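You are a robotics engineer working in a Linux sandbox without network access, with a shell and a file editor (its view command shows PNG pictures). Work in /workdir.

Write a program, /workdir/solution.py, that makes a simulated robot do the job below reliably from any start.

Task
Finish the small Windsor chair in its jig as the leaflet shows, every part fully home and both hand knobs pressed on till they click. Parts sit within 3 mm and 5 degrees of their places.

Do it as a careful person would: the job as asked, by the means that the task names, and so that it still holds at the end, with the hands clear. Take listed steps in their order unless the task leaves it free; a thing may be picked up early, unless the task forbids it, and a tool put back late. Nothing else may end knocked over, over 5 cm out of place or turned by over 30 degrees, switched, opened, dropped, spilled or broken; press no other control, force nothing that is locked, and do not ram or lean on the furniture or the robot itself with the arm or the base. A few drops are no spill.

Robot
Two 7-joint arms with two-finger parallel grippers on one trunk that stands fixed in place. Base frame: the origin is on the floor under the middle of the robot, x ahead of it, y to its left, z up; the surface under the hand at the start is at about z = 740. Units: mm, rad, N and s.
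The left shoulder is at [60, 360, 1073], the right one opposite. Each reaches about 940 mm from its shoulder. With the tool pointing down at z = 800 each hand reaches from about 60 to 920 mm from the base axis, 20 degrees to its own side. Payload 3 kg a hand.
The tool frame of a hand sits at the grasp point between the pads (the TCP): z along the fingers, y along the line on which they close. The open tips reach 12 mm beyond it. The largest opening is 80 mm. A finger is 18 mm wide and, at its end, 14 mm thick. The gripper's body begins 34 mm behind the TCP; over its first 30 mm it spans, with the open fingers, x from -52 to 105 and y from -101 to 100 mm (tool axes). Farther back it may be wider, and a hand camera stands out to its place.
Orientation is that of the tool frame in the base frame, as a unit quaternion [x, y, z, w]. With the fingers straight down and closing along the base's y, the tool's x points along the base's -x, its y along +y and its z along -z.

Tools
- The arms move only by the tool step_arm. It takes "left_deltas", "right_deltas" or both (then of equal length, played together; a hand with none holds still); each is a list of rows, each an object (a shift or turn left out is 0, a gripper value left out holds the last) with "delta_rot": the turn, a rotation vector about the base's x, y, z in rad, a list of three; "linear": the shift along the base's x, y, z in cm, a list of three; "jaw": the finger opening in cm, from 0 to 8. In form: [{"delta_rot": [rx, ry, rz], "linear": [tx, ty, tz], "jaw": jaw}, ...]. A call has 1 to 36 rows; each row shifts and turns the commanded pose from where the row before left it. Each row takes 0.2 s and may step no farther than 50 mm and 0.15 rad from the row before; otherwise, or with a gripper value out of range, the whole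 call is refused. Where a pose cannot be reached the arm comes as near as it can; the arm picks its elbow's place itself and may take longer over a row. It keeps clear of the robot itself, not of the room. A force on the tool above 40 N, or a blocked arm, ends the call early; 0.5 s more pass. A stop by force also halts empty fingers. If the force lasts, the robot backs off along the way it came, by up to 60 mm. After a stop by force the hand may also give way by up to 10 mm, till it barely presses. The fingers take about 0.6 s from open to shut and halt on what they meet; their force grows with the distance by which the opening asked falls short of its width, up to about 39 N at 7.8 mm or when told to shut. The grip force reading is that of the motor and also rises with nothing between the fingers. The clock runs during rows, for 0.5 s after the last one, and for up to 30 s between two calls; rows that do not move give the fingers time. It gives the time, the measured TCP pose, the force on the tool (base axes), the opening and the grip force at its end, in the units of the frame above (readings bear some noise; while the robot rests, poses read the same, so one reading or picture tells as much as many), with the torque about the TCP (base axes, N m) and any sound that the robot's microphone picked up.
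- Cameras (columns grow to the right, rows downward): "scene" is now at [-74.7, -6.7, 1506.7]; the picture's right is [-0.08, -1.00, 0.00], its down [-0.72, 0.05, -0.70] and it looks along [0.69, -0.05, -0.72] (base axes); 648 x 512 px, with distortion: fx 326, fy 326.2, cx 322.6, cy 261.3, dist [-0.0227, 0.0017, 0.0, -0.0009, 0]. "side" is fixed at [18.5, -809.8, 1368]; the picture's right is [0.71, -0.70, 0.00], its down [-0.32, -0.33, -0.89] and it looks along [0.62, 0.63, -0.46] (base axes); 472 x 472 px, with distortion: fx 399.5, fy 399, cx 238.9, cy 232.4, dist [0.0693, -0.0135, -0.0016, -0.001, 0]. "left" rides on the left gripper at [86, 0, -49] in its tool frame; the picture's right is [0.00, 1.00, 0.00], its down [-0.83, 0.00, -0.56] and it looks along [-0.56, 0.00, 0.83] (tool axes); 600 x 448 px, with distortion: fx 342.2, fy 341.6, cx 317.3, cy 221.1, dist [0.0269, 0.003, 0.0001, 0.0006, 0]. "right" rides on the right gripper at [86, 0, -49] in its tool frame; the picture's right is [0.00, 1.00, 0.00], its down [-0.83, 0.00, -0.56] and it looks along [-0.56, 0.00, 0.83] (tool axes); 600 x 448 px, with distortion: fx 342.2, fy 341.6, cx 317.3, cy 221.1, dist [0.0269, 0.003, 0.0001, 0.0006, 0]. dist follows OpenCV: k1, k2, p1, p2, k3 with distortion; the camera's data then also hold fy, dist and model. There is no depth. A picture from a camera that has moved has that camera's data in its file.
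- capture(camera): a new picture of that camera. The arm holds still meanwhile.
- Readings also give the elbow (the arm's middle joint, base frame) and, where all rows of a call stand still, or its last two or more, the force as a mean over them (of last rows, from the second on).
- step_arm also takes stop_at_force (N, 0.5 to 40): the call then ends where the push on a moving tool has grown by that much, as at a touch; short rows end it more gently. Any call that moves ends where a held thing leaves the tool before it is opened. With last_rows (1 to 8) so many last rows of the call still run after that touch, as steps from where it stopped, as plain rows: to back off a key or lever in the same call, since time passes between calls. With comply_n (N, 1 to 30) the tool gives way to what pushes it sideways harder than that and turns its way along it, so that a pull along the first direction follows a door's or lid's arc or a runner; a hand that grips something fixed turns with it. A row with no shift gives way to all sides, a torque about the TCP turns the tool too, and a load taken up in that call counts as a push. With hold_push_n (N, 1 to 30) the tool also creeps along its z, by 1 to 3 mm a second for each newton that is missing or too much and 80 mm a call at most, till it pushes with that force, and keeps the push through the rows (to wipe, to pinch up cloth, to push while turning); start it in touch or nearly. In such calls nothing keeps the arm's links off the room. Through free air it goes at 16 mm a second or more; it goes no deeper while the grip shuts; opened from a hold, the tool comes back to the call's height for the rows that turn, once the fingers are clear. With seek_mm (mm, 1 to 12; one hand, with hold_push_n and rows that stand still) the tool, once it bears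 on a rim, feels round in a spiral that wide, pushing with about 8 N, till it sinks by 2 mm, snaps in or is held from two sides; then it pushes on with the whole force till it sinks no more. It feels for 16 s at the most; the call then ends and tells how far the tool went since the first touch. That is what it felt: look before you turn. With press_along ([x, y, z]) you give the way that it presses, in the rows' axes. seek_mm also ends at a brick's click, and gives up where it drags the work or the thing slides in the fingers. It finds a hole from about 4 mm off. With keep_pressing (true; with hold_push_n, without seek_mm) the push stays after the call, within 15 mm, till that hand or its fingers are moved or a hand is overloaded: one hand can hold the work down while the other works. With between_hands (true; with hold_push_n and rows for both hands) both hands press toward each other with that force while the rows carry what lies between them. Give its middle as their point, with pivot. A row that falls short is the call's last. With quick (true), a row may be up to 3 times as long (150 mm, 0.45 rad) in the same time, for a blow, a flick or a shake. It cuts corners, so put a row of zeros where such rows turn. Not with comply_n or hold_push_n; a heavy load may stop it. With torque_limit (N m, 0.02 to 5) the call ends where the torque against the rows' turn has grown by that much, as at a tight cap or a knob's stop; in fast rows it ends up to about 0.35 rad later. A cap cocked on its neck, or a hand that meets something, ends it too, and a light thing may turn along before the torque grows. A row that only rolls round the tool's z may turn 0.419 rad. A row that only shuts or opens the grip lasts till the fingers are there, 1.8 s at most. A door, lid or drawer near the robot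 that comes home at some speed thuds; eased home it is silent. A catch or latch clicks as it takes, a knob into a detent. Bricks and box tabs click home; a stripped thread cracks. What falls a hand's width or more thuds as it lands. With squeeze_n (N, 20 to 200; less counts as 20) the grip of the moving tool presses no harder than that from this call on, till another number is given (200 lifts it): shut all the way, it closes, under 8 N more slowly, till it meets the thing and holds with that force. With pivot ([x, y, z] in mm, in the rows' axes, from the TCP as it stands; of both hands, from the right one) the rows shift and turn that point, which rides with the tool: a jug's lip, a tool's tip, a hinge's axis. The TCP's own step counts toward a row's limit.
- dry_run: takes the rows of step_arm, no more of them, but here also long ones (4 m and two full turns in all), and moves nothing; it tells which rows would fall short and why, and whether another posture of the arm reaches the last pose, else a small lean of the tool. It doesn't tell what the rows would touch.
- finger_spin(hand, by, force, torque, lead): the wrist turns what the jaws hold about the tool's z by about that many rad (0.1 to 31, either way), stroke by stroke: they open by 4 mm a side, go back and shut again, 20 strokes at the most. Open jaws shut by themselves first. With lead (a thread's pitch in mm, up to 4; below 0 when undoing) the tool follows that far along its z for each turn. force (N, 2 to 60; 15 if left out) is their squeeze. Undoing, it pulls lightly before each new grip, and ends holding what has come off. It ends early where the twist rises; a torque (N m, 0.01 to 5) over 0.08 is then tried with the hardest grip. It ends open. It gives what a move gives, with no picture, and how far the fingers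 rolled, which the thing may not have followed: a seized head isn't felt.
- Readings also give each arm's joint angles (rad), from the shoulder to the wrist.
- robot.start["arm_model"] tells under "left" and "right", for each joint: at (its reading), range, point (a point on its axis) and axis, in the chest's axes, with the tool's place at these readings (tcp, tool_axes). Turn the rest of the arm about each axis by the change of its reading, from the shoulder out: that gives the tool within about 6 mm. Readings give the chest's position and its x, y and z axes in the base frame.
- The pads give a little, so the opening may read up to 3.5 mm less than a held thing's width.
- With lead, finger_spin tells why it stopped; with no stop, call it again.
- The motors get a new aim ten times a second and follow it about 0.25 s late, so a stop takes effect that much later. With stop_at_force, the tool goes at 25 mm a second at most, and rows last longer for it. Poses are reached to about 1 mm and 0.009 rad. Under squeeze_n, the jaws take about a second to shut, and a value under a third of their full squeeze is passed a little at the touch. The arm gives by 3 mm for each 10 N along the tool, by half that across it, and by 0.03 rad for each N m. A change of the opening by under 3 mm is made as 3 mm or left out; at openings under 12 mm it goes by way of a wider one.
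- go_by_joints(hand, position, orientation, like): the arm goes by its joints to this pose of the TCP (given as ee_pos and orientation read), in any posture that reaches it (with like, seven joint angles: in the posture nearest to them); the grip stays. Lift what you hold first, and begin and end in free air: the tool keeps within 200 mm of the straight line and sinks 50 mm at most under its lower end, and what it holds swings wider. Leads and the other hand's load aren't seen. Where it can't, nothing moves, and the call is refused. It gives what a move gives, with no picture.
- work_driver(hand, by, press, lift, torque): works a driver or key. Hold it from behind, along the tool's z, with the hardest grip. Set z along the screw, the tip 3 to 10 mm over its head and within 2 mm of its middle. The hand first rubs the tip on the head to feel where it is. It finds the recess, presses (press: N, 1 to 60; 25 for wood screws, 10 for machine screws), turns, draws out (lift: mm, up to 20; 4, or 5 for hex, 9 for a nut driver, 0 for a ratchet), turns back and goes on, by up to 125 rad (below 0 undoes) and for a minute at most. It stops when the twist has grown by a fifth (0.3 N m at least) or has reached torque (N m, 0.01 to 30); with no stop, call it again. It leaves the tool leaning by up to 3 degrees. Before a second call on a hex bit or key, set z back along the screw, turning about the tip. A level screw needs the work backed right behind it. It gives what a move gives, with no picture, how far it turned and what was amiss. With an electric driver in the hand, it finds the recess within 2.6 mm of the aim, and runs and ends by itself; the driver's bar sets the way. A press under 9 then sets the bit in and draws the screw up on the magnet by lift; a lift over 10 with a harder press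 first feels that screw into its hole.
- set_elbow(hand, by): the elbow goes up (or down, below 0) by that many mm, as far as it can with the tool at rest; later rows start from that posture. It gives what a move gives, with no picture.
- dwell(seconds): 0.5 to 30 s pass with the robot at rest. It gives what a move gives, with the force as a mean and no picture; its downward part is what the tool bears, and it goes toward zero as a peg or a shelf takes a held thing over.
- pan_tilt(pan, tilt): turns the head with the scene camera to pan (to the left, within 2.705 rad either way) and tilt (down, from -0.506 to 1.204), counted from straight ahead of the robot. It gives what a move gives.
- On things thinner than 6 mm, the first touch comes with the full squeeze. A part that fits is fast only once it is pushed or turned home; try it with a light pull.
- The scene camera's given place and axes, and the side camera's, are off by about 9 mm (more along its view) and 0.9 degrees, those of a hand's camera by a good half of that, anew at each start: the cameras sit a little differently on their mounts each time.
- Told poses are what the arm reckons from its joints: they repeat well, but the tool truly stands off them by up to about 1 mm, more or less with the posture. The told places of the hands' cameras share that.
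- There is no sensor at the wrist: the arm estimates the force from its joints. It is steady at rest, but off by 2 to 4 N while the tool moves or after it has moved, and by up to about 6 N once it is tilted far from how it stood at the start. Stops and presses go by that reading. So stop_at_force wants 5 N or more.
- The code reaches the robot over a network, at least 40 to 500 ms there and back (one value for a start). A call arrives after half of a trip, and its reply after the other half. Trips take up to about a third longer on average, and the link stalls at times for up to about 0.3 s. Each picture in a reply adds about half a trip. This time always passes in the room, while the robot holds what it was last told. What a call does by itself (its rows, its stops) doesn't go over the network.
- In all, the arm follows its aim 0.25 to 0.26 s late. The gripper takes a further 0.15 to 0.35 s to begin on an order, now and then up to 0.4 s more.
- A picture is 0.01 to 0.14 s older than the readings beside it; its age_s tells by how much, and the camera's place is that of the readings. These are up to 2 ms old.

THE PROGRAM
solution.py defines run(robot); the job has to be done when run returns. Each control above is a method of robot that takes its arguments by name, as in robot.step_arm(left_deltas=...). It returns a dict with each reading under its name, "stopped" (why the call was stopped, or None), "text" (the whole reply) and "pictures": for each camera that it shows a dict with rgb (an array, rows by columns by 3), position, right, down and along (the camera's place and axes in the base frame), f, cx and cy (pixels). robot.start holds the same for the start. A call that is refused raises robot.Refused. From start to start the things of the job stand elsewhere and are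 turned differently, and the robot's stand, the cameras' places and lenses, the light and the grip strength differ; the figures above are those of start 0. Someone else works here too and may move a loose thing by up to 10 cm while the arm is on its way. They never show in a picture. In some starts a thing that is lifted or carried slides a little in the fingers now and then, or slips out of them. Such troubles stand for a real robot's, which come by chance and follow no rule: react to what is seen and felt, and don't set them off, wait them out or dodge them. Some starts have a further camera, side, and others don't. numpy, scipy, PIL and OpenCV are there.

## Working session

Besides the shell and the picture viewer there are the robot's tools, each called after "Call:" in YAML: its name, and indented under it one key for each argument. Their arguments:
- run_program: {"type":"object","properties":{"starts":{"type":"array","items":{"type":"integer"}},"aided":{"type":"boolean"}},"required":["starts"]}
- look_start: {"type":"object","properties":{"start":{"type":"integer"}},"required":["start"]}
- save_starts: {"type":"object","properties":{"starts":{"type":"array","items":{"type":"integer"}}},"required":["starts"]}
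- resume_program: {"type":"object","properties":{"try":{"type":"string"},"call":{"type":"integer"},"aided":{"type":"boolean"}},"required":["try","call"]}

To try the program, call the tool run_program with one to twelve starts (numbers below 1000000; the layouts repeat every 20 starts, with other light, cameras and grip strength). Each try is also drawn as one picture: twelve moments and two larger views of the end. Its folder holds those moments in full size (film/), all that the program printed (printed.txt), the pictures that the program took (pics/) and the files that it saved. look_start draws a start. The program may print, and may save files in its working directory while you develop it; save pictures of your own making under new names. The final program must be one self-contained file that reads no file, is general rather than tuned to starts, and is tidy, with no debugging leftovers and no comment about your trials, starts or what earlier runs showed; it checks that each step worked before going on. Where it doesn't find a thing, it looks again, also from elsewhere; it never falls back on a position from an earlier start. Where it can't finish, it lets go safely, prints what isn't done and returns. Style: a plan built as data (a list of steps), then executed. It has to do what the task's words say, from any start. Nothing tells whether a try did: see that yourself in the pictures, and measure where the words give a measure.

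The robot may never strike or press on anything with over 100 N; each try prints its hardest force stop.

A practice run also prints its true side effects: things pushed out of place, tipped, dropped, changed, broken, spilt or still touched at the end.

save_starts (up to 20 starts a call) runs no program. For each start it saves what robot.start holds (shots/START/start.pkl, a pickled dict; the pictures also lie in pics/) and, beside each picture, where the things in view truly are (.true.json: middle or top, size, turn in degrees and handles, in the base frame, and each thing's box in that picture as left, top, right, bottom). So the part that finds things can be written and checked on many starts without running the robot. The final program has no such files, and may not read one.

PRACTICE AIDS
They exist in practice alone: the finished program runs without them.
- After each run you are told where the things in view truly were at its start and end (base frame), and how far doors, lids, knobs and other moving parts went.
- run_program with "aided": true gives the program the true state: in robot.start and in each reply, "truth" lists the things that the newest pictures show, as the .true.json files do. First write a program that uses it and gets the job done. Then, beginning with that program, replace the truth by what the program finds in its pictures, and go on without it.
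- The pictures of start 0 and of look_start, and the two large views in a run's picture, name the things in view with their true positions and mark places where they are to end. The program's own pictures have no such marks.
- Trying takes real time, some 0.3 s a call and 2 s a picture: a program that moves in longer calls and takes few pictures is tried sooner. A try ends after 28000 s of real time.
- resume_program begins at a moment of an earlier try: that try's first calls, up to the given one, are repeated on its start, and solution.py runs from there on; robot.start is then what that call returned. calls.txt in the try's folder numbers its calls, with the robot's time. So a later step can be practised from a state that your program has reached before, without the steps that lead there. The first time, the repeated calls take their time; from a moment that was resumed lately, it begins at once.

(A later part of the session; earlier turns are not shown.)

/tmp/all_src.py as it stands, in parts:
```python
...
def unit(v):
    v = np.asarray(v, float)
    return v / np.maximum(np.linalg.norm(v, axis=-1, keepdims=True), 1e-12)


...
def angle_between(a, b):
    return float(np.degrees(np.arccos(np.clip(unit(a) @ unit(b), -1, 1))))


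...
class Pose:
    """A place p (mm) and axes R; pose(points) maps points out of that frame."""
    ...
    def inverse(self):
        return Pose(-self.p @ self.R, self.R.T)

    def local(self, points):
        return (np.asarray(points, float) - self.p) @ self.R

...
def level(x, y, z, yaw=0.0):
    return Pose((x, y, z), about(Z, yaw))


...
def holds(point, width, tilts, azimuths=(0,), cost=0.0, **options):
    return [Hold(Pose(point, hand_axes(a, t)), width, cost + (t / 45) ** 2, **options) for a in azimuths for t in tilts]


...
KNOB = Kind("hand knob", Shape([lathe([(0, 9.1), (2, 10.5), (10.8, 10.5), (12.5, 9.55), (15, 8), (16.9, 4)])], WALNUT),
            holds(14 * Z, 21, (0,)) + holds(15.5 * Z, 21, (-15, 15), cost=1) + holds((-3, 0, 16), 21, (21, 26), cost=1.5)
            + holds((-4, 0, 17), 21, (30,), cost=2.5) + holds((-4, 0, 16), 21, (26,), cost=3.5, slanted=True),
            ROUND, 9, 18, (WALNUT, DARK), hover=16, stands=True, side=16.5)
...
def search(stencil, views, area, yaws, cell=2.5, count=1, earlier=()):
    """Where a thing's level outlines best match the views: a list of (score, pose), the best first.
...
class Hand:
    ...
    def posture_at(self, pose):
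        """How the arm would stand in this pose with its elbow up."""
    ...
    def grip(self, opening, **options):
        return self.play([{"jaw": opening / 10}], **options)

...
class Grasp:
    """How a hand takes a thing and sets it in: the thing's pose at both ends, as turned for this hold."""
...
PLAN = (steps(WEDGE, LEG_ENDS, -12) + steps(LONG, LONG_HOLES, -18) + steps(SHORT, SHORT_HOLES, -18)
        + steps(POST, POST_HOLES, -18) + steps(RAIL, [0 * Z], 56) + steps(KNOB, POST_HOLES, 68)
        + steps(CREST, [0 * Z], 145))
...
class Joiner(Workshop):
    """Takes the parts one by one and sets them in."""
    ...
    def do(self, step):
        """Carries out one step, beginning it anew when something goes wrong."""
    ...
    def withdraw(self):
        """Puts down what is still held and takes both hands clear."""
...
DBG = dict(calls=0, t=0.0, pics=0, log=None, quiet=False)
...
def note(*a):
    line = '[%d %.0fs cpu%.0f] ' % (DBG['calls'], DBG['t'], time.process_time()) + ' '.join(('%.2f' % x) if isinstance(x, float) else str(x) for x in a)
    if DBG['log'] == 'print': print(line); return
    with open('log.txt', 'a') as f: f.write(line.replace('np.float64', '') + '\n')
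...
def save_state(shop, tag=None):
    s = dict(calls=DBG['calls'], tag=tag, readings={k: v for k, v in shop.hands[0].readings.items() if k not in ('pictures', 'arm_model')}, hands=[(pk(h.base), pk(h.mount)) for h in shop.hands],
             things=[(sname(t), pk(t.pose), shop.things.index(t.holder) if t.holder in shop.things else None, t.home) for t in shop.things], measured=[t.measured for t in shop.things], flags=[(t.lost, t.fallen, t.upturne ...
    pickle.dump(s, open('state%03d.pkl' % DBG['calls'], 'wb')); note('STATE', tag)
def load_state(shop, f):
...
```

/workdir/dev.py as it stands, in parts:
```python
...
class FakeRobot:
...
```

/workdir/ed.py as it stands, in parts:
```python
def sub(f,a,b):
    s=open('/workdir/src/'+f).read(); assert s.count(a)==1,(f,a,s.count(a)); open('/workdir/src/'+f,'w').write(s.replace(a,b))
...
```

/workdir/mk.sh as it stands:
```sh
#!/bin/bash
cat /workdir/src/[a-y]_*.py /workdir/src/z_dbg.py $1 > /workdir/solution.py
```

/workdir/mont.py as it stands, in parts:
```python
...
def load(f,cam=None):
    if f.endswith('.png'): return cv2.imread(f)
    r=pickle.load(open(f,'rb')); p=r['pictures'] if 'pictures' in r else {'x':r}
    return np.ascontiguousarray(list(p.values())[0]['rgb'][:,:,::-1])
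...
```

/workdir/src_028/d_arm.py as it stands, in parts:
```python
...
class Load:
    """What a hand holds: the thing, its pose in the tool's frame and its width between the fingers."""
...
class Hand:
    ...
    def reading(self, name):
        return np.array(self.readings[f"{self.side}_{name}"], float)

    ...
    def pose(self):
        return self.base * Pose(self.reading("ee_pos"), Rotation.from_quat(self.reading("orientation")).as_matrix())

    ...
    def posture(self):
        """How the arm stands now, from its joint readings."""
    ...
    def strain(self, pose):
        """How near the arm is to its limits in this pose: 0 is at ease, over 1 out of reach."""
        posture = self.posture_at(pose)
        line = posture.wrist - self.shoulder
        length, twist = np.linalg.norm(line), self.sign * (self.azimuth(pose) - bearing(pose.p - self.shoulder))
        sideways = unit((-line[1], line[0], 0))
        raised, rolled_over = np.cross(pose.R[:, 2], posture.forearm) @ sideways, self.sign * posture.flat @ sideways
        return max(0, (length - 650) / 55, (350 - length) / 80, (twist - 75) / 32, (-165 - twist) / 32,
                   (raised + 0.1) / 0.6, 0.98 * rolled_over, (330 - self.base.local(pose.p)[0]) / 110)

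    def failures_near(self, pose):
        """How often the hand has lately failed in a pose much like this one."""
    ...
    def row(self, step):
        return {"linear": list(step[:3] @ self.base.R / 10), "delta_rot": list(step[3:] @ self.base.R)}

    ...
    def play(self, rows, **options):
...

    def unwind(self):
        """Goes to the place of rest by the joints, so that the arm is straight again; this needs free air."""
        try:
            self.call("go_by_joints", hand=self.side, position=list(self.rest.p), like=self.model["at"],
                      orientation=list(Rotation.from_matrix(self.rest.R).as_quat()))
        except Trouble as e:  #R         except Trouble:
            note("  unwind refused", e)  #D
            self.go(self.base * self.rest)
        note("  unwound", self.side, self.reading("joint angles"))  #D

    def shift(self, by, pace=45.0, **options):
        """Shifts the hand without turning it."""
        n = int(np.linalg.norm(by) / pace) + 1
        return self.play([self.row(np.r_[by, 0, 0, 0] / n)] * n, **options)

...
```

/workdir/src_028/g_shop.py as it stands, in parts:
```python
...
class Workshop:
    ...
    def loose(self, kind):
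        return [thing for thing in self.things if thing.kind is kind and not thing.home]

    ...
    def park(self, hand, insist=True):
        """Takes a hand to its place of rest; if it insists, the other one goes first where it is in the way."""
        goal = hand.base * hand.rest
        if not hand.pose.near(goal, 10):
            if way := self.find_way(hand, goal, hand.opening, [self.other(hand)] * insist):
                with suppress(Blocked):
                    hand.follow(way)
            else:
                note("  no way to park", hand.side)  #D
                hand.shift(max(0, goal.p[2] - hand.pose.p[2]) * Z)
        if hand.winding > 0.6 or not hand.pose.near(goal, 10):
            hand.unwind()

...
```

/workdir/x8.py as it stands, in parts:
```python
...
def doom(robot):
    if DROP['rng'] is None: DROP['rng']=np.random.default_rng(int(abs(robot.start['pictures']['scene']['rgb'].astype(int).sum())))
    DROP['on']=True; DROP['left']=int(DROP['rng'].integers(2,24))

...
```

```bash
cd /workdir && awk '/^\[6[4-9][0-9] |^\[[78][0-9][0-9] /' runs/028_start232/log.txt | grep -v "dry right" | grep -v "STATE\|RETRY\|no way\|refused" | cut -c1-130 | tail -12; cat > t.py <<'E'
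from dev import *
import collections
rows=[]
for d in sorted(glob.glob('runs/02[78]_start*')):
    sh=Joiner(FakeRobot()); sh.want_earlier=False; load_state(sh,sorted(glob.glob(d+'/state*.pkl'))[0])
    log=open(d+'/log.txt').read()
    first=int(sorted(glob.glob(d+'/state*.pkl'))[0][-7:-4])
    for f in sorted(glob.glob(d+'/p???.pkl')):
        if int(f[-7:-4])<first: continue
        x=pickle.load(open(f,'rb')); p=Pose(*x['hand']); h=sh.hands[x['side']=='right']
        po=h.posture_at(p); line=po.wrist-h.shoulder; sw=unit((-line[1],line[0],0))
        q6=angle_between(p.R[:,2],po.forearm); roll=h.sign*po.flat@sw
        tag=f[-8:-4]; why='insp' if "'%s'"%tag in log else 'grip' if re.search('before grip.*'+tag,log) else 'other'
        rows.append((why,q6,roll,d[-3:],tag))
for why in ('insp','grip','other'):
    R=np.array([r[1:3] for r in rows if r[0]==why]); print(why,len(R))
    print(np.histogram2d(R[:,0],R[:,1],[[0,8,15,25,40,180],[-1.01,-.7,-.3,0,.3,.7,1.01]])[0].astype(int))
E
python t.py
```

```text
[747 802s cpu76]   ! right step_arm [-169.79  -76.79   43.51] F [ 0.8 -0.   1. ] open 19.20 ['right hand out of reach, approached 
[748 803s cpu76]   ! right step_arm [-169.89  -77.59   43.51] F [ 0.6 -0.   1.1] open 19.20 ['right hand out of reach, approached 
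[759 805s cpu76]   ! right step_arm [-169.99  -77.59   44.41] F [ 0.8 -0.1  0.5] open 19.20 ['right hand out of reach, approached 
[760 806s cpu76]   ! right step_arm [-170.49  -78.59   45.31] F [ 1.3 -0.1  0.7] open 19.20 ['right hand out of reach, approached 
[771 809s cpu77]   ! right step_arm [-170.29  -78.99   46.11] F [1.3 0.6 1.3] open 19.20 ['right hand out of reach, approached as 
[772 810s cpu77]   ! right step_arm [-170.39  -78.99   46.01] F [1.2 0.6 1.4] open 19.20 ['right hand out of reach, approached as 
[772 810s cpu77] TROUBLE Traceback (most recent call last):
[783 812s cpu77]   ! right step_arm [-170.69  -79.89   47.11] F [1.4 0.7 1.1] open 19.20 ['right hand out of reach, approached as 
[784 813s cpu77]   ! right step_arm [-169.69  -80.09   48.11] F [1.  1.  1.2] open 19.20 ['right hand out of reach, approached as 
[785 820s cpu77]   ! right step_arm [-170.32  -80.59 -104.29] F [0.4 0.8 3.5] open 19.20 ["stopped in row 33 (right hand): FORCE"]
[798 826s cpu77]   ! right step_arm [-177.49  -84.09   54.91] F [ 1.4 -0.3  0.3] open 33.20 ['right hand out of reach, approached 
[799 831s cpu77]   unwound right [-0.07 -0.51 -0.13  2.37 -0.07  1.28 -0.17]
insp 394
[[  1   0   0   0   6   0]
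 [  9   0   0   0   0   0]
 [ 21   0   0   0   0   0]
 [111   1   0   0   0   0]
 [243   2   0   0   0   0]]
grip 497
[[ 13   4   3   2   1   0]
 [ 36   4   1   0   0   0]
 [ 70  11   1   2   0   0]
 [187  17   3   0   0   0]
 [122  20   0   0   0   0]]
other 2017
[[  12   11   16    0    0    1]
 [  72   12    8    2    0    0]
 [ 146   20    0    0    0    0]
 [ 274   63    0    0    0    0]
 [1331   49    0    0    0    0]]
```

```bash
cd /workdir && cat > t.py <<'E'
from ed import *
sub('d_arm.py','''        raised, rolled_over = np.cross(pose.R[:, 2], posture.forearm) @ sideways, self.sign * posture.flat @ sideways
        return max(0, (length - 650) / 55, (350 - length) / 80, (twist - 75) / 32, (-165 - twist) / 32,
                   (raised + 0.1) / 0.6, 0.98 * rolled_over, (330 - self.base.local(pose.p)[0]) / 110)
''','''        raised, rolled_over = np.cross(pose.R[:, 2], posture.forearm) @ sideways, self.sign * posture.flat @ sideways
        straight = 1 - angle_between(pose.R[:, 2], posture.forearm) / 25
        return max(0, (length - 650) / 55, (350 - length) / 80, (twist - 75) / 32, (-165 - twist) / 32,
                   (raised + 0.1) / 0.6, 0.98 * rolled_over, straight * (1 + rolled_over), (330 - self.base.local(pose.p)[0]) / 110)
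''')
sub('d_arm.py','''    def unwind(self):
''','''    def climb(self, height):
        """Goes straight up; a wrist that is bent backward gets room by a turn of the fingers toward the forearm's line."""
        for _ in range(int((height - self.pose.p[2]) / 25)):
            ease = np.cross(self.pose.R[:, 2], self.posture.forearm) * (self.reading("joint angles")[5] < -0.3)
            self.play([self.row(np.r_[25 * Z, 0.25 * ease])])
            note("  climb", self.pose.p, self.reading("joint angles"))  #D

    def unwind(self):
''')
sub('g_shop.py','hand.shift(max(0, goal.p[2] - hand.pose.p[2]) * Z)','hand.climb(goal.p[2])')
E
python t.py; cat > /tmp/xr.py <<'E'
import traceback
def run(robot):
    shop=DBG['shop']=Joiner(robot); load_state(shop,'/workdir/runs/028_start232/state616.pkl')
    h=shop.hands[1]; k=min(shop.loose(KNOB),key=lambda t:np.linalg.norm(t.pose.p[:2]-(-171,-23)))
    hold=KNOB.holds[0]; h.load=Load(k,hold.tool.inverse(),19.2)
    st_=level(*k.pose.p,20); shop.grasp=Grasp(h,k,hold,st_,st_,True)
    try:
        for k,step in list(enumerate(PLAN))[16:]:
            shop.do(step); save_state(shop,k+1)
        print('DONE')
    except Exception as e:
        print('TROUBLE',step.name,e); note('TROUBLE',traceback.format_exc()[-600:])
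    shop.withdraw()
E
./mk.sh /tmp/xr.py
```

```text
(no output)
```

Call:
resume_program:
  try: "028_start232"
  call: 601

```text
start 232: the program ran to its end; ended at 983 s after 179 calls; force stops 0; side effects: none; picture: runs/029_start232/film.png
truly, at the start (base frame, mm): long spindle middle [611.0, 227.0, 835.0], turned -93.0 degrees; long spindle middle [609.0, 182.0, 835.0], turned -93.0 degrees; long spindle middle [606.0, 137.0, 835.0], turned -93.0 degrees; long spindle middle [604.0, 92.0, 835.0], turned -93.0 degrees; long spindle middle [601.0, 48.0, 835.0], turned -93.0 degrees; short spindle middle [555.0, 208.0, 789.0], turned -93.0 degrees; short spindle middle [553.0, 163.0, 789.0], turned -93.0 degrees; short spindle middle [550.0, 118.0, 789.0], turned -93.0 degrees; short spindle middle [548.0, 73.0, 789.0], turned -93.0 degrees; arm post middle [499.0, 188.0, 793.0], turned -93.0 degrees; arm post middle [494.0, 98.0, 793.0], turned -93.0 degrees; bent arm rail middle [609.0, -470.0, 754.0], turned 88.0 degrees; curved crest rail middle [411.0, -514.0, 755.0], turned 146.0 degrees; walnut leg wedge middle [388.0, 130.0, 759.0], turned -85.0 degrees; walnut leg wedge middle [392.0, 90.0, 759.0], turned -85.0 degrees; walnut leg wedge middle [396.0, 50.0, 759.0], turned -85.0 degrees
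truly, at the end (base frame, mm): long spindle middle [661.0, -120.0, 946.0], turned -120.0 degrees; long spindle middle [645.0, -94.0, 946.0], turned -116.0 degrees; long spindle middle [666.0, -150.0, 946.0], turned -165.0 degrees; long spindle middle [661.0, -180.0, 946.0], turned -97.0 degrees; long spindle middle [646.0, -207.0, 946.0], turned -136.0 degrees; short spindle middle [618.0, -229.0, 900.0], turned 9.0 degrees; short spindle middle [618.0, -72.0, 900.0], turned 7.0 degrees; short spindle middle [584.0, -238.0, 900.0], turned -15.0 degrees; short spindle middle [584.0, -63.0, 900.0], turned -85.0 degrees; arm post middle [542.0, -62.0, 905.0], turned -112.0 degrees; arm post middle [542.0, -239.0, 904.0], turned -105.0 degrees; bent arm rail middle [599.0, -150.0, 937.0], turned -90.0 degrees; curved crest rail middle [649.0, -150.0, 1035.0], turned -90.0 degrees; walnut leg wedge middle [520.0, -99.0, 878.0], turned -90.0 degrees; walnut leg wedge middle [520.0, -203.0, 878.0], turned -90.0 degrees; walnut leg wedge middle [604.0, -114.0, 877.0], turned -90.0 degrees
hand knob 2 of 2: the hand knob isn't where it was
DONE
```

```bash
cd /workdir && grep -v "dry right\|anchor" runs/029_start232/log.txt | cut -c1-170 | head -40
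```

```text
[619 762s cpu1]   elbow left 115.35 [-0.03 -0.51 -0.17  2.37 -0.08  1.28 -0.15] [-1.5   6.38  0.07]
[622 764s cpu1]   elbow right -67.13 [ 0.14  0.54  0.49  2.22  2.6  -0.49 -2.43] [120.37 118.89   0.45]
[623 765s cpu1]   elbow right -67.13 [ 0.14  0.54  0.49  2.22  2.6  -0.49 -2.43] [120.36 118.81   0.45]
[625 768s cpu1] put down -0.89 [ 0.8 -0.5  3.7]
[637 771s cpu3]   no way to park right
[638 774s cpu3]   climb [-171.01  -23.29  -59.39] [-0.02  0.45  0.63  2.31  2.62 -0.4  -2.47]
[639 775s cpu3]   climb [-171.2   -23.79  -34.49] [-0.28  0.39  0.86  2.38  2.61 -0.36 -2.49]
[640 776s cpu3]   climb [-171.49  -23.29   -9.09] [-0.58  0.35  1.14  2.44  2.62 -0.33 -2.52]
[641 776s cpu3]   climb [-170.99  -22.99   16.91] [-0.87  0.33  1.4   2.47  2.71 -0.31 -2.63]
[642 777s cpu3]   climb [-171.78  -23.59   41.41] [-1.18  0.38  1.74  2.53  2.56 -0.3  -2.46]
[643 778s cpu3]   climb [-171.28  -23.59   67.21] [-1.28  0.42  1.86  2.52  2.57 -0.38 -2.46]
[644 779s cpu3]   climb [-171.07  -23.39   91.51] [-1.45  0.5   2.02  2.55  2.55 -0.37 -2.46]
[645 780s cpu3]   climb [-171.17  -23.19  116.51] [-1.56  0.59  2.14  2.58  2.53 -0.36 -2.46]
[646 781s cpu3]   climb [-171.06  -23.09  141.71] [-1.63  0.68  2.21  2.59  2.52 -0.36 -2.45]
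[647 782s cpu3]   climb [-171.65  -23.29  166.41] [-1.7   0.77  2.28  2.62  2.5  -0.34 -2.44]
[648 782s cpu3]   climb [-171.85  -23.69  191.81] [-1.74  0.84  2.3   2.61  2.56 -0.34 -2.53]
[649 783s cpu3]   climb [-171.34  -23.49  217.11] [-1.77  0.91  2.35  2.62  2.55 -0.33 -2.51]
[650 784s cpu3]   climb [-171.94  -22.79  241.21] [-1.78  0.97  2.38  2.62  2.54 -0.32 -2.5 ]
[651 785s cpu3]   climb [-172.03  -23.09  266.51] [-1.79  1.03  2.42  2.62  2.53 -0.3  -2.48]
[652 791s cpu3]   unwound right [-0.07 -0.5  -0.13  2.36 -0.06  1.28 -0.17]
[658 798s cpu3] inspect hand knob 0.80 [-171.   -23.5 -135. ] yaw 27.9 lean [-0. -0.] [ 0.24 -0.29  0.  ] ['p655', 'p658']
[658 798s cpu4] == hand knob 1 of 2 right cost 1.43 tilt 0 [ 0.  0. 14.] az 18 10 
[665 806s cpu4] before grip 0.86 [-0.17  0.04 -0.  ] p665
[669 809s cpu4] before grip 0.84 [-0.06 -0.28 -0.64] p669
[670 811s cpu4] gripped right [-170.42  -23.19 -121.29] F [ 2.1  1.2 -0.1] T [-0.24  0.42  0.26] open 19.60
[671 812s cpu4] lifted right [-170.81  -23.29  -81.49] F [ 2.8  0.9 -0.5] T [-0.21  0.43  0.05] open 19.60
[675 817s cpu6] in hand 0.99 [-19.1 -88.1  93. ] yaw 10.0 lean [0.1 0.1] moved [ 0.59  0.3   0.07  0.04  0.11 -0.  ] [0.99, 0.0, 0.0]
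[678 825s cpu6] lowered 1.03 [1.  0.3 4. ]
[679 826s cpu6]   ! right step_arm [-18.98 -87.91  80.58] F [ 0.9 -0.1 18.1] open 19.60 ['heard: snap']
[679 826s cpu6] pushed 18 {} -1.07 [ 0.9 -0.1 18.1] 19.60
[683 829s cpu6] set 0.93 [-20.  -88.   68.6] yaw 10.0 lean [ 0. -0.] off [ 0.04 -0.04  0.6 ] [0.91, 1.0, 1.0]
[683 829s cpu6] STATE 17
[692 841s cpu7] inspect hand knob 0.86 [-167.   -97.3 -135. ] yaw -5.4 lean [-0.  0.] [-0.01  0.12 -0.  ] ['p688', 'p692']
[692 841s cpu7] == hand knob 2 of 2 left cost 1.03 tilt 0 [ 0.  0. 14.] az -15 -10 
[699 851s cpu7] before grip 0.00 [0. 0. 0.] p699
[699 851s cpu7] RETRY hand knob 2 of 2 the hand knob isn't where it was
[699 851s cpu7] STATE retry
[702 858s cpu7]   elbow left 145.19 [ 0.14 -0.53 -0.31  2.36 -0.16  1.29 -0.09] [-1.84 12.44 -0.63]
[703 859s cpu7]   elbow left 58.92 [ 0.15 -0.53 -0.31  2.36 -0.16  1.29 -0.09] [-1.68 12.66 -0.75]
[709 867s cpu7]   elbow right 79.82 [ 0.17 -0.64  0.18  2.7   0.25  1.3   0.5 ] [-1.93  8.32  1.22]
```

```bash
cd /workdir && sed -i "s/integers(2,24)/integers(1,15)/" x8.py && ./mk.sh x8.py
```

```text
(no output)
```

Call:
run_program:
  starts: [257,258,259,260,261,262,263,264]
  aided: true

```text
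start 257: the program ran to its end; ended at 1805 s after 1381 calls; force stops 1, the hardest at 40 N; side effects: none; picture: runs/030_start257/film.png
truly, at the start (base frame, mm): long spindle middle [786.0, 404.0, 835.0], turned -89.0 degrees; long spindle middle [788.0, 359.0, 835.0], turned -89.0 degrees; long spindle middle [789.0, 314.0, 835.0], turned -89.0 degrees; long spindle middle [790.0, 269.0, 835.0], turned -89.0 degrees; long spindle middle [791.0, 224.0, 835.0], turned -89.0 degrees; short spindle middle [732.0, 380.0, 789.0], turned -89.0 degrees; short spindle middle [733.0, 335.0, 789.0], turned -89.0 degrees; short spindle middle [734.0, 290.0, 789.0], turned -89.0 degrees; short spindle middle [735.0, 245.0, 789.0], turned -89.0 degrees; arm post middle [678.0, 356.0, 793.0], turned -89.0 degrees; arm post middle [680.0, 266.0, 793.0], turned -89.0 degrees; bent arm rail middle [790.0, -284.0, 752.0], turned 39.0 degrees; curved crest rail middle [509.0, -249.0, 755.0], turned -91.0 degrees; walnut leg wedge middle [609.0, 350.0, 759.0], turned -109.0 degrees; walnut leg wedge middle [596.0, 312.0, 759.0], turned -109.0 degrees; walnut leg wedge middle [583.0, 274.0, 759.0], turned -109.0 degrees
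truly, at the end (base frame, mm): long spindle middle [745.0, 57.0, 946.0], turned -120.0 degrees; long spindle middle [692.0, -13.0, 880.0], turned -26.0 degrees; long spindle middle [766.0, 0.0, 946.0], turned -180.0 degrees; long spindle middle [761.0, -30.0, 946.0], turned 180.0 degrees; long spindle middle [746.0, -56.0, 946.0], turned -150.0 degrees; short spindle middle [718.0, -78.0, 900.0], turned 30.0 degrees; short spindle middle [718.0, 79.0, 900.0], turned 81.0 degrees; short spindle middle [684.0, -88.0, 900.0], turned -1.0 degrees; short spindle middle [684.0, 88.0, 900.0], turned -93.0 degrees; arm post middle [602.0, 242.0, 759.0], turned -88.0 degrees; arm post middle [642.0, -88.0, 904.0], turned -90.0 degrees; bent arm rail middle [699.0, 0.0, 937.0], turned -90.0 degrees; curved crest rail middle [748.0, 0.0, 1035.0], turned -89.0 degrees; walnut leg wedge middle [620.0, 53.0, 878.0], turned 90.0 degrees; walnut leg wedge middle [620.0, -52.0, 878.0], turned -90.0 degrees; walnut leg wedge middle [704.0, 36.0, 877.0], turned -90.0 degrees
wedge 4 of 4: the wedge slipped out of the fingers
OK 
long spindle 4 of 5: the long spindle slipped out of the fingers
OK 
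short spindle 2 of 4: the short spindle slipped out of the fingers
OK 
arm post 2 of 2: the arm post slipped out of the fingers
FAIL arm post 2 of 2 neither hand can take the arm post to its place
arm rail: the arm rail slipped out of the fingers
OK 
hand knob 2 of 2: the hand knob slipped out of the fingers
hand knob 2 of 2: the hand knob isn't in its place
FAIL hand knob 2 of 2 the hand knob isn't to be seen anywhere
crest rail: the crest rail slipped out of the fingers
OK

start 258: the program ran to its end; ended at 2306 s after 1886 calls; force stops 0; side effects: none; picture: runs/030_start258/film.png
truly, at the start (base frame, mm): long spindle middle [606.0, 326.0, 835.0], turned -114.0 degrees; long spindle middle [588.0, 285.0, 835.0], turned -114.0 degrees; long spindle middle [570.0, 244.0, 835.0], turned -114.0 degrees; long spindle middle [551.0, 203.0, 835.0], turned -114.0 degrees; long spindle middle [533.0, 162.0, 835.0], turned -114.0 degrees; short spindle middle [547.0, 328.0, 789.0], turned -114.0 degrees; short spindle middle [529.0, 287.0, 789.0], turned -114.0 degrees; short spindle middle [510.0, 246.0, 789.0], turned -114.0 degrees; short spindle middle [492.0, 205.0, 789.0], turned -114.0 degrees; arm post middle [488.0, 330.0, 793.0], turned -114.0 degrees; arm post middle [451.0, 248.0, 793.0], turned -114.0 degrees; bent arm rail middle [557.0, -279.0, 758.0], turned -95.0 degrees; curved crest rail middle [348.0, -169.0, 755.0], turned -92.0 degrees; walnut leg wedge middle [359.0, 298.0, 759.0], turned -99.0 degrees; walnut leg wedge middle [353.0, 259.0, 759.0], turned -99.0 degrees; walnut leg wedge middle [346.0, 219.0, 759.0], turned -99.0 degrees
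truly, at the end (base frame, mm): long spindle middle [597.0, 55.0, 946.0], turned -136.0 degrees; long spindle middle [612.0, 29.0, 946.0], turned -160.0 degrees; long spindle middle [617.0, -1.0, 946.0], turned 157.0 degrees; long spindle middle [612.0, -32.0, 946.0], turned 156.0 degrees; long spindle middle [596.0, -58.0, 946.0], turned -159.0 degrees; short spindle middle [569.0, -80.0, 900.0], turned 33.0 degrees; short spindle middle [569.0, 77.0, 900.0], turned -19.0 degrees; short spindle middle [535.0, 87.0, 900.0], turned -120.0 degrees; short spindle middle [535.0, -89.0, 900.0], turned -109.0 degrees; arm post middle [493.0, -89.0, 904.0], turned -164.0 degrees; arm post middle [493.0, 87.0, 904.0], turned -129.0 degrees; bent arm rail middle [550.0, -1.0, 937.0], turned -90.0 degrees; curved crest rail middle [599.0, -1.0, 1035.0], turned -90.0 degrees; walnut leg wedge middle [314.0, 68.0, 747.0], turned -111.0 degrees; walnut leg wedge middle [471.0, -53.0, 878.0], turned -91.0 degrees; walnut leg wedge middle [555.0, 35.0, 877.0], turned -90.0 degrees
wedge 4 of 4: the wedge isn't in its place
wedge 4 of 4: the wedge isn't where it was
wedge 4 of 4: the wedge isn't where it was
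wedge 4 of 4: the wedge isn't where it was
wedge 4 of 4: the wedge isn't where it was
wedge 4 of 4: the wedge isn't where it was
wedge 4 of 4: the wedge isn't where it was
FAIL wedge 4 of 4 the wedge isn't to be seen anywhere
long spindle 3 of 5: the long spindle slipped out of the fingers
OK 
short spindle 2 of 4: the short spindle isn't where it was
short spindle 3 of 4: the short spindle slipped out of the fingers
OK 
OK 
arm rail: the arm rail slipped out of the fingers
OK 
hand knob 2 of 2: the hand knob slipped out of the fingers
hand knob 2 of 2: the hand knob wasn't gripped
hand knob 2 of 2: the hand knob isn't where it was
hand knob 2 of 2: the hand knob isn't where it was
OK 
crest rail: the crest rail slipped out of the fingers
OK

start 259: the program ran to its end; ended at 2869 s after 1920 calls; force stops 3, the hardest at 40 N; side effects: wc knob on the floor; wc knob is still touched; picture: runs/030_start259/film.png
truly, at the start (base frame, mm): long spindle middle [640.0, 261.0, 835.0], turned -101.0 degrees; long spindle middle [631.0, 217.0, 835.0], turned -101.0 degrees; long spindle middle [623.0, 173.0, 835.0], turned -101.0 degrees; long spindle middle [614.0, 129.0, 835.0], turned -101.0 degrees; long spindle middle [605.0, 85.0, 835.0], turned -101.0 degrees; short spindle middle [582.0, 250.0, 789.0], turned -101.0 degrees; short spindle middle [573.0, 206.0, 789.0], turned -101.0 degrees; short spindle middle [564.0, 162.0, 789.0], turned -101.0 degrees; short spindle middle [556.0, 117.0, 789.0], turned -101.0 degrees; arm post middle [524.0, 238.0, 793.0], turned -101.0 degrees; arm post middle [506.0, 150.0, 793.0], turned -101.0 degrees; bent arm rail middle [533.0, -424.0, 758.0], turned -75.0 degrees; curved crest rail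 middle [360.0, -305.0, 755.0], turned -93.0 degrees; walnut leg wedge middle [388.0, 260.0, 759.0], turned -96.0 degrees; walnut leg wedge middle [383.0, 220.0, 759.0], turned -96.0 degrees; walnut leg wedge middle [379.0, 180.0, 759.0], turned -96.0 degrees
truly, at the end (base frame, mm): long spindle middle [606.0, -52.0, 964.0], turned -120.0 degrees; long spindle middle [601.0, 16.0, 759.0], turned -141.0 degrees; long spindle middle [685.0, -11.0, 745.0], turned 173.0 degrees; long spindle middle [615.0, -139.0, 954.0], turned 144.0 degrees; long spindle middle [568.0, -381.0, 745.0], turned -99.0 degrees; short spindle middle [568.0, -180.0, 900.0], turned 25.0 degrees; short spindle middle [568.0, -22.0, 900.0], turned -38.0 degrees; short spindle middle [534.0, -13.0, 900.0], turned -120.0 degrees; short spindle middle [534.0, -189.0, 900.0], turned -43.0 degrees; arm post middle [503.0, 43.0, 749.0], turned 85.0 degrees; arm post middle [492.0, -187.0, 905.0], turned -93.0 degrees; bent arm rail middle [557.0, -104.0, 948.0], turned -95.0 degrees; curved crest rail middle [618.0, -110.0, 972.0], turned -98.0 degrees; walnut leg wedge middle [470.0, -49.0, 878.0], turned -90.0 degrees; walnut leg wedge middle [470.0, -153.0, 878.0], turned -90.0 degrees; walnut leg wedge middle [554.0, -64.0, 877.0], turned -90.0 degrees
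wedge 2 of 4: the wedge slipped out of the fingers
wedge 2 of 4: the wedge isn't where it was
OK 
long spindle 3 of 5: the long spindle slipped out of the fingers
OK 
short spindle 3 of 4: the short spindle slipped out of the fingers
OK 
arm post 2 of 2: the arm post slipped out of the fingers
FAIL arm post 2 of 2 the arm post isn't to be seen anywhere
arm rail: the arm rail slipped out of the fingers
OK 
hand knob 1 of 2: the hand knob isn't where it was
hand knob 2 of 2: the hand knob slipped out of the fingers
hand knob 2 of 2: the hand knob isn't in its place
hand knob 2 of 2: the hand knob isn't in its place
hand knob 2 of 2: the hand knob isn't in its place
hand knob 2 of 2: the hand knob isn't in its place
hand knob 2 of 2: the hand knob isn't where it was
hand knob 2 of 2: the hand knob isn't where it was
hand knob 2 of 2: the hand knob isn't where it was
hand knob 2 of 2: the hand knob isn't where it was
hand knob 2 of 2: the hand knob isn't where it was
hand knob 2 of 2: the hand knob isn't where it was
hand knob 2 of 2: the hand knob isn't where it was
FAIL hand knob 2 of 2 hand knob 2 of 2 failed 14 times
crest rail: the crest rail slipped out of the fingers
crest rail: the crest rail isn't in its place
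FAIL crest rail the crest rail isn't to be seen anywhere

start 260: the program ran to its end; ended at 2496 s after 1814 calls; force stops 1, the hardest at 40 N; side effects: none; picture: runs/030_start260/film.png
truly, at the start (base frame, mm): long spindle middle [726.0, 285.0, 835.0], turned -64.0 degrees; long spindle middle [746.0, 244.0, 835.0], turned -64.0 degrees; long spindle middle [766.0, 204.0, 835.0], turned -64.0 degrees; long spindle middle [787.0, 164.0, 835.0], turned -64.0 degrees; long spindle middle [807.0, 123.0, 835.0], turned -64.0 degrees; short spindle middle [687.0, 240.0, 789.0], turned -64.0 degrees; short spindle middle [707.0, 200.0, 789.0], turned -64.0 degrees; short spindle middle [727.0, 159.0, 789.0], turned -64.0 degrees; short spindle middle [747.0, 119.0, 789.0], turned -64.0 degrees; arm post middle [648.0, 195.0, 793.0], turned -64.0 degrees; arm post middle [688.0, 115.0, 793.0], turned -64.0 degrees; bent arm rail middle [688.0, -339.0, 753.0], turned -11.0 degrees; curved crest rail middle [453.0, -155.0, 755.0], turned -80.0 degrees; walnut leg wedge middle [521.0, 166.0, 759.0], turned -122.0 degrees; walnut leg wedge middle [500.0, 132.0, 759.0], turned -122.0 degrees; walnut leg wedge middle [479.0, 98.0, 759.0], turned -122.0 degrees
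truly, at the end (base frame, mm): long spindle middle [695.0, -157.0, 946.0], turned -99.0 degrees; long spindle middle [710.0, -130.0, 946.0], turned -138.0 degrees; long spindle middle [716.0, -100.0, 946.0], turned -129.0 degrees; long spindle middle [710.0, -70.0, 946.0], turned -94.0 degrees; long spindle middle [695.0, -43.0, 946.0], turned -82.0 degrees; short spindle middle [667.0, -178.0, 900.0], turned -4.0 degrees; short spindle middle [667.0, -22.0, 900.0], turned 1.0 degrees; short spindle middle [634.0, -188.0, 900.0], turned -13.0 degrees; short spindle middle [634.0, -12.0, 900.0], turned -39.0 degrees; arm post middle [592.0, -188.0, 905.0], turned -91.0 degrees; arm post middle [591.0, -12.0, 905.0], turned -57.0 degrees; bent arm rail middle [649.0, -100.0, 937.0], turned -90.0 degrees; curved crest rail middle [698.0, -100.0, 1035.0], turned -90.0 degrees; walnut leg wedge middle [653.0, -136.0, 877.0], turned -90.0 degrees; walnut leg wedge middle [491.0, 131.0, 747.0], turned -141.0 degrees; walnut leg wedge middle [653.0, -64.0, 877.0], turned -90.0 degrees
wedge 2 of 4: the wedge slipped out of the fingers
OK 
wedge 3 of 4: the wedge wasn't gripped
wedge 3 of 4: the wedge isn't where it was
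wedge 3 of 4: the wedge can't be got between the fingers
wedge 3 of 4: the wedge can't be got between the fingers
wedge 3 of 4: the wedge can't be got between the fingers
wedge 3 of 4: the wedge isn't where it was
wedge 3 of 4: the wedge isn't where it was
wedge 3 of 4: the wedge isn't where it was
wedge 3 of 4: the wedge isn't where it was
wedge 3 of 4: the wedge can't be got between the fingers
wedge 3 of 4: the wedge isn't where it was
wedge 3 of 4: the wedge isn't where it was
wedge 3 of 4: the wedge can't be got between the fingers
wedge 3 of 4: the wedge isn't where it was
FAIL wedge 3 of 4 wedge 3 of 4 failed 14 times
wedge 4 of 4: the wedge isn't where it was
long spindle 3 of 5: the long spindle slipped out of the fingers
OK 
short spindle 4 of 4: the short spindle isn't in its place
OK 
arm post 2 of 2: the arm post slipped out of the fingers
OK 
arm rail: the arm rail slipped out of the fingers
OK 
hand knob 1 of 2: the hand knob slipped out of the fingers
OK 
crest rail: the crest rail slipped out of the fingers
OK

start 261: the program ran to its end; ended at 1934 s after 1062 calls; force stops 0; side effects: none; picture: runs/030_start261/film.png
truly, at the start (base frame, mm): long spindle middle [665.0, 350.0, 835.0], turned -89.0 degrees; long spindle middle [666.0, 305.0, 835.0], turned -89.0 degrees; long spindle middle [666.0, 260.0, 835.0], turned -89.0 degrees; long spindle middle [667.0, 215.0, 835.0], turned -89.0 degrees; long spindle middle [667.0, 170.0, 835.0], turned -89.0 degrees; short spindle middle [610.0, 327.0, 789.0], turned -89.0 degrees; short spindle middle [611.0, 282.0, 789.0], turned -89.0 degrees; short spindle middle [612.0, 237.0, 789.0], turned -89.0 degrees; short spindle middle [612.0, 192.0, 789.0], turned -89.0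 degrees; arm post middle [556.0, 304.0, 793.0], turned -89.0 degrees; arm post middle [557.0, 214.0, 793.0], turned -89.0 degrees; bent arm rail middle [585.0, -377.0, 752.0], turned 79.0 degrees; curved crest rail middle [390.0, -434.0, 755.0], turned 19.0 degrees; walnut leg wedge middle [419.0, 330.0, 759.0], turned -118.0 degrees; walnut leg wedge middle [401.0, 295.0, 759.0], turned -118.0 degrees; walnut leg wedge middle [382.0, 260.0, 759.0], turned -118.0 degrees
truly, at the end (base frame, mm): long spindle middle [610.0, -18.0, 946.0], turned -130.0 degrees; long spindle middle [615.0, -49.0, 946.0], turned 177.0 degrees; long spindle middle [610.0, -79.0, 946.0], turned 160.0 degrees; long spindle middle [595.0, -105.0, 946.0], turned -80.0 degrees; long spindle middle [731.0, 170.0, 759.0], turned -108.0 degrees; short spindle middle [567.0, -127.0, 900.0], turned 23.0 degrees; short spindle middle [534.0, 39.0, 900.0], turned -110.0 degrees; short spindle middle [567.0, 30.0, 900.0], turned 3.0 degrees; short spindle middle [534.0, -137.0, 900.0], turned -79.0 degrees; arm post middle [491.0, 39.0, 904.0], turned 21.0 degrees; arm post middle [491.0, -137.0, 905.0], turned -98.0 degrees; bent arm rail middle [548.0, -49.0, 937.0], turned -90.0 degrees; curved crest rail middle [597.0, -48.0, 1034.0], turned -90.0 degrees; walnut leg wedge middle [469.0, -101.0, 878.0], turned -90.0 degrees; walnut leg wedge middle [553.0, -13.0, 877.0], turned -90.0 degrees; walnut hand knob middle [492.0, 39.0, 952.0], turned 74.0 degrees
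wedge 1 of 4: the wedge slipped out of the fingers
OK 
long spindle 1 of 5: the long spindle slipped out of the fingers
OK 
FAIL long spindle 5 of 5 neither hand can take the long spindle to its place
short spindle 1 of 4: the short spindle slipped out of the fingers
OK 
arm post 2 of 2: the arm post slipped out of the fingers
OK 
arm rail: the arm rail slipped out of the fingers
OK 
hand knob 1 of 2: the hand knob slipped out of the fingers
OK 
crest rail: the crest rail slipped out of the fingers
OK

start 262: the program ran to its end; ended at 1647 s after 1301 calls; force stops 0; side effects: none; picture: runs/030_start262/film.png
truly, at the start (base frame, mm): long spindle middle [618.0, 315.0, 835.0], turned -78.0 degrees; long spindle middle [627.0, 271.0, 835.0], turned -78.0 degrees; long spindle middle [636.0, 227.0, 835.0], turned -78.0 degrees; long spindle middle [645.0, 183.0, 835.0], turned -78.0 degrees; long spindle middle [654.0, 139.0, 835.0], turned -78.0 degrees; short spindle middle [569.0, 282.0, 789.0], turned -78.0 degrees; short spindle middle [578.0, 238.0, 789.0], turned -78.0 degrees; short spindle middle [587.0, 194.0, 789.0], turned -78.0 degrees; short spindle middle [596.0, 150.0, 789.0], turned -78.0 degrees; arm post middle [519.0, 249.0, 793.0], turned -78.0 degrees; arm post middle [538.0, 161.0, 793.0], turned -78.0 degrees; bent arm rail middle [645.0, -367.0, 758.0], turned -88.0 degrees; curved crest rail middle [462.0, -278.0, 755.0], turned 37.0 degrees; walnut leg wedge middle [424.0, 174.0, 759.0], turned -103.0 degrees; walnut leg wedge middle [416.0, 135.0, 759.0], turned -103.0 degrees; walnut leg wedge middle [398.0, 57.0, 759.0], turned -103.0 degrees
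truly, at the end (base frame, mm): long spindle middle [647.0, -108.0, 946.0], turned -90.0 degrees; long spindle middle [690.0, -10.0, 755.0], turned -147.0 degrees; long spindle middle [775.0, 32.0, 745.0], turned 168.0 degrees; long spindle middle [707.0, 13.0, 755.0], turned -123.0 degrees; long spindle middle [647.0, 5.0, 946.0], turned -90.0 degrees; short spindle middle [619.0, -130.0, 900.0], turned 30.0 degrees; short spindle middle [619.0, 27.0, 900.0], turned 0.0 degrees; short spindle middle [585.0, -139.0, 900.0], turned 0.0 degrees; arm post middle [533.0, 121.0, 809.0], turned -86.0 degrees; arm post middle [543.0, -140.0, 904.0], turned -60.0 degrees; bent arm rail middle [600.0, -52.0, 937.0], turned -90.0 degrees; curved crest rail middle [583.0, -46.0, 902.0], turned 154.0 degrees; walnut leg wedge middle [521.0, 1.0, 878.0], turned -90.0 degrees; walnut leg wedge middle [520.0, -103.0, 878.0], turned -90.0 degrees; walnut leg wedge middle [605.0, -15.0, 877.0], turned -90.0 degrees; walnut leg wedge middle [605.0, -87.0, 877.0], turned -90.0 degrees
wedge 2 of 4: the wedge slipped out of the fingers
OK 
long spindle 1 of 5: the long spindle slipped out of the fingers
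OK 
short spindle 1 of 4: the short spindle slipped out of the fingers
OK 
arm post 2 of 2: the arm post slipped out of the fingers
FAIL arm post 2 of 2 the arm post isn't to be seen anywhere
arm rail: the arm rail slipped out of the fingers
OK 
hand knob 1 of 2: the hand knob slipped out of the fingers
OK 
hand knob 2 of 2: the hand knob isn't in its place
hand knob 2 of 2: the hand knob isn't where it was
FAIL hand knob 2 of 2 neither hand can take the hand knob to its place
crest rail: the crest rail slipped out of the fingers
crest rail: the crest rail isn't in its place
FAIL crest rail the crest rail isn't to be seen anywhere

start 263: the program ran to its end; ended at 1842 s after 1307 calls; force stops 0; side effects: none; picture: runs/030_start263/film.png
truly, at the start (base frame, mm): long spindle middle [631.0, 404.0, 835.0], turned -104.0 degrees; long spindle middle [621.0, 360.0, 835.0], turned -104.0 degrees; long spindle middle [610.0, 316.0, 835.0], turned -104.0 degrees; long spindle middle [600.0, 272.0, 835.0], turned -104.0 degrees; long spindle middle [589.0, 229.0, 835.0], turned -104.0 degrees; short spindle middle [573.0, 395.0, 789.0], turned -104.0 degrees; short spindle middle [562.0, 351.0, 789.0], turned -104.0 degrees; short spindle middle [551.0, 307.0, 789.0], turned -104.0 degrees; short spindle middle [541.0, 264.0, 789.0], turned -104.0 degrees; arm post middle [514.0, 386.0, 793.0], turned -104.0 degrees; arm post middle [493.0, 298.0, 793.0], turned -104.0 degrees; bent arm rail middle [580.0, -308.0, 749.0], turned 1.0 degrees; curved crest rail middle [388.0, -166.0, 755.0], turned -97.0 degrees; walnut leg wedge middle [355.0, 427.0, 759.0], turned -76.0 degrees; walnut leg wedge middle [365.0, 389.0, 759.0], turned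 -76.0 degrees; walnut leg wedge middle [374.0, 350.0, 759.0], turned -76.0 degrees
truly, at the end (base frame, mm): long spindle middle [595.0, 107.0, 946.0], turned -135.0 degrees; long spindle middle [611.0, 80.0, 946.0], turned -165.0 degrees; long spindle middle [616.0, 50.0, 946.0], turned 177.0 degrees; long spindle middle [611.0, 20.0, 946.0], turned 155.0 degrees; long spindle middle [596.0, -6.0, 946.0], turned -148.0 degrees; short spindle middle [568.0, -28.0, 900.0], turned 36.0 degrees; short spindle middle [568.0, 128.0, 900.0], turned -29.0 degrees; short spindle middle [534.0, 138.0, 900.0], turned -119.0 degrees; short spindle middle [534.0, -38.0, 900.0], turned -38.0 degrees; arm post middle [492.0, 138.0, 904.0], turned -138.0 degrees; arm post middle [492.0, -38.0, 904.0], turned -79.0 degrees; bent arm rail middle [549.0, 50.0, 937.0], turned -90.0 degrees; curved crest rail middle [598.0, 50.0, 1035.0], turned -89.0 degrees; walnut leg wedge middle [470.0, -2.0, 878.0], turned -90.0 degrees; walnut leg wedge middle [368.0, 389.0, 758.0], turned -65.0 degrees; walnut leg wedge middle [554.0, 86.0, 877.0], turned -91.0 degrees
wedge 3 of 4: the wedge slipped out of the fingers
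wedge 3 of 4: the wedge wasn't gripped
OK 
wedge 4 of 4: the wedge wasn't gripped
wedge 4 of 4: the wedge wasn't gripped
wedge 4 of 4: the wedge wasn't gripped
wedge 4 of 4: the wedge isn't where it was
wedge 4 of 4: the wedge isn't where it was
wedge 4 of 4: the wedge wasn't gripped
wedge 4 of 4: the wedge isn't where it was
wedge 4 of 4: the wedge wasn't gripped
wedge 4 of 4: the wedge isn't where it was
wedge 4 of 4: the wedge wasn't gripped
wedge 4 of 4: the wedge wasn't gripped
wedge 4 of 4: the wedge isn't where it was
wedge 4 of 4: the wedge isn't where it was
wedge 4 of 4: the wedge wasn't gripped
FAIL wedge 4 of 4 wedge 4 of 4 failed 14 times
long spindle 5 of 5: the long spindle slipped out of the fingers
OK 
OK 
arm post 1 of 2: the arm post slipped out of the fingers
OK 
arm rail: the arm rail slipped out of the fingers
OK 
hand knob 1 of 2: the hand knob isn't in its place
OK 
crest rail: the crest rail slipped out of the fingers
OK

start 264: the program ran to its end; ended at 1794 s after 1419 calls; force stops 3, the hardest at 57 N; side effects: none; picture: runs/030_start264/film.png
truly, at the start (base frame, mm): long spindle middle [750.0, 253.0, 835.0], turned -88.0 degrees; long spindle middle [751.0, 208.0, 835.0], turned -88.0 degrees; long spindle middle [753.0, 163.0, 835.0], turned -88.0 degrees; long spindle middle [754.0, 118.0, 835.0], turned -88.0 degrees; long spindle middle [755.0, 73.0, 835.0], turned -88.0 degrees; short spindle middle [696.0, 229.0, 789.0], turned -88.0 degrees; short spindle middle [697.0, 184.0, 789.0], turned -88.0 degrees; short spindle middle [698.0, 139.0, 789.0], turned -88.0 degrees; short spindle middle [700.0, 94.0, 789.0], turned -88.0 degrees; arm post middle [641.0, 205.0, 793.0], turned -88.0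 degrees; arm post middle [644.0, 115.0, 793.0], turned -88.0 degrees; bent arm rail middle [749.0, -403.0, 749.0], turned 92.0 degrees; curved crest rail middle [522.0, -421.0, 755.0], turned 30.0 degrees; walnut leg wedge middle [539.0, 115.0, 759.0], turned -102.0 degrees; walnut leg wedge middle [531.0, 76.0, 759.0], turned -102.0 degrees; walnut leg wedge middle [523.0, 37.0, 759.0], turned -102.0 degrees
truly, at the end (base frame, mm): long spindle middle [746.0, -94.0, 946.0], turned -18.0 degrees; long spindle middle [761.0, -120.0, 946.0], turned -163.0 degrees; long spindle middle [766.0, -150.0, 946.0], turned 177.0 degrees; long spindle middle [761.0, -180.0, 946.0], turned 155.0 degrees; long spindle middle [746.0, -207.0, 946.0], turned -112.0 degrees; short spindle middle [718.0, -72.0, 900.0], turned -40.0 degrees; short spindle middle [684.0, -63.0, 900.0], turned -120.0 degrees; short spindle middle [685.0, -238.0, 900.0], turned -138.0 degrees; short spindle middle [718.0, -229.0, 900.0], turned -106.0 degrees; arm post middle [642.0, -63.0, 904.0], turned -125.0 degrees; arm post middle [642.0, -239.0, 904.0], turned 89.0 degrees; bent arm rail middle [699.0, -151.0, 937.0], turned -90.0 degrees; curved crest rail middle [748.0, -150.0, 1035.0], turned -90.0 degrees; walnut leg wedge middle [705.0, -114.0, 878.0], turned -90.0 degrees; walnut leg wedge middle [668.0, 79.0, 764.0], turned -5.0 degrees; walnut leg wedge middle [620.0, -203.0, 878.0], turned -90.0 degrees
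wedge 4 of 4: the wedge isn't in its place
FAIL wedge 4 of 4 the wedge isn't to be seen anywhere
long spindle 5 of 5: the long spindle slipped out of the fingers
long spindle 5 of 5: the right hand was stopped in row 26 (right hand): the force on the tool passed its limit at 40 N (the readings are from after the stop); the commanded pose is now the measured one
long spindle 5 of 5: the long spindle slipped out of the fingers
OK 
short spindle 1 of 4: the right hand was stopped in row 14 (right hand): the force on the tool passed its limit at 40 N (the readings are from after the stop) (hand on the other arm); the commanded pose is now the measured one
OK 
arm post 1 of 2: the arm post slipped out of the fingers
OK 
arm rail: the arm rail slipped out of the fingers
OK 
hand knob 2 of 2: the hand knob slipped out of the fingers
hand knob 2 of 2: the hand knob isn't where it was
OK 
crest rail: the crest rail slipped out of the fingers
OK
```

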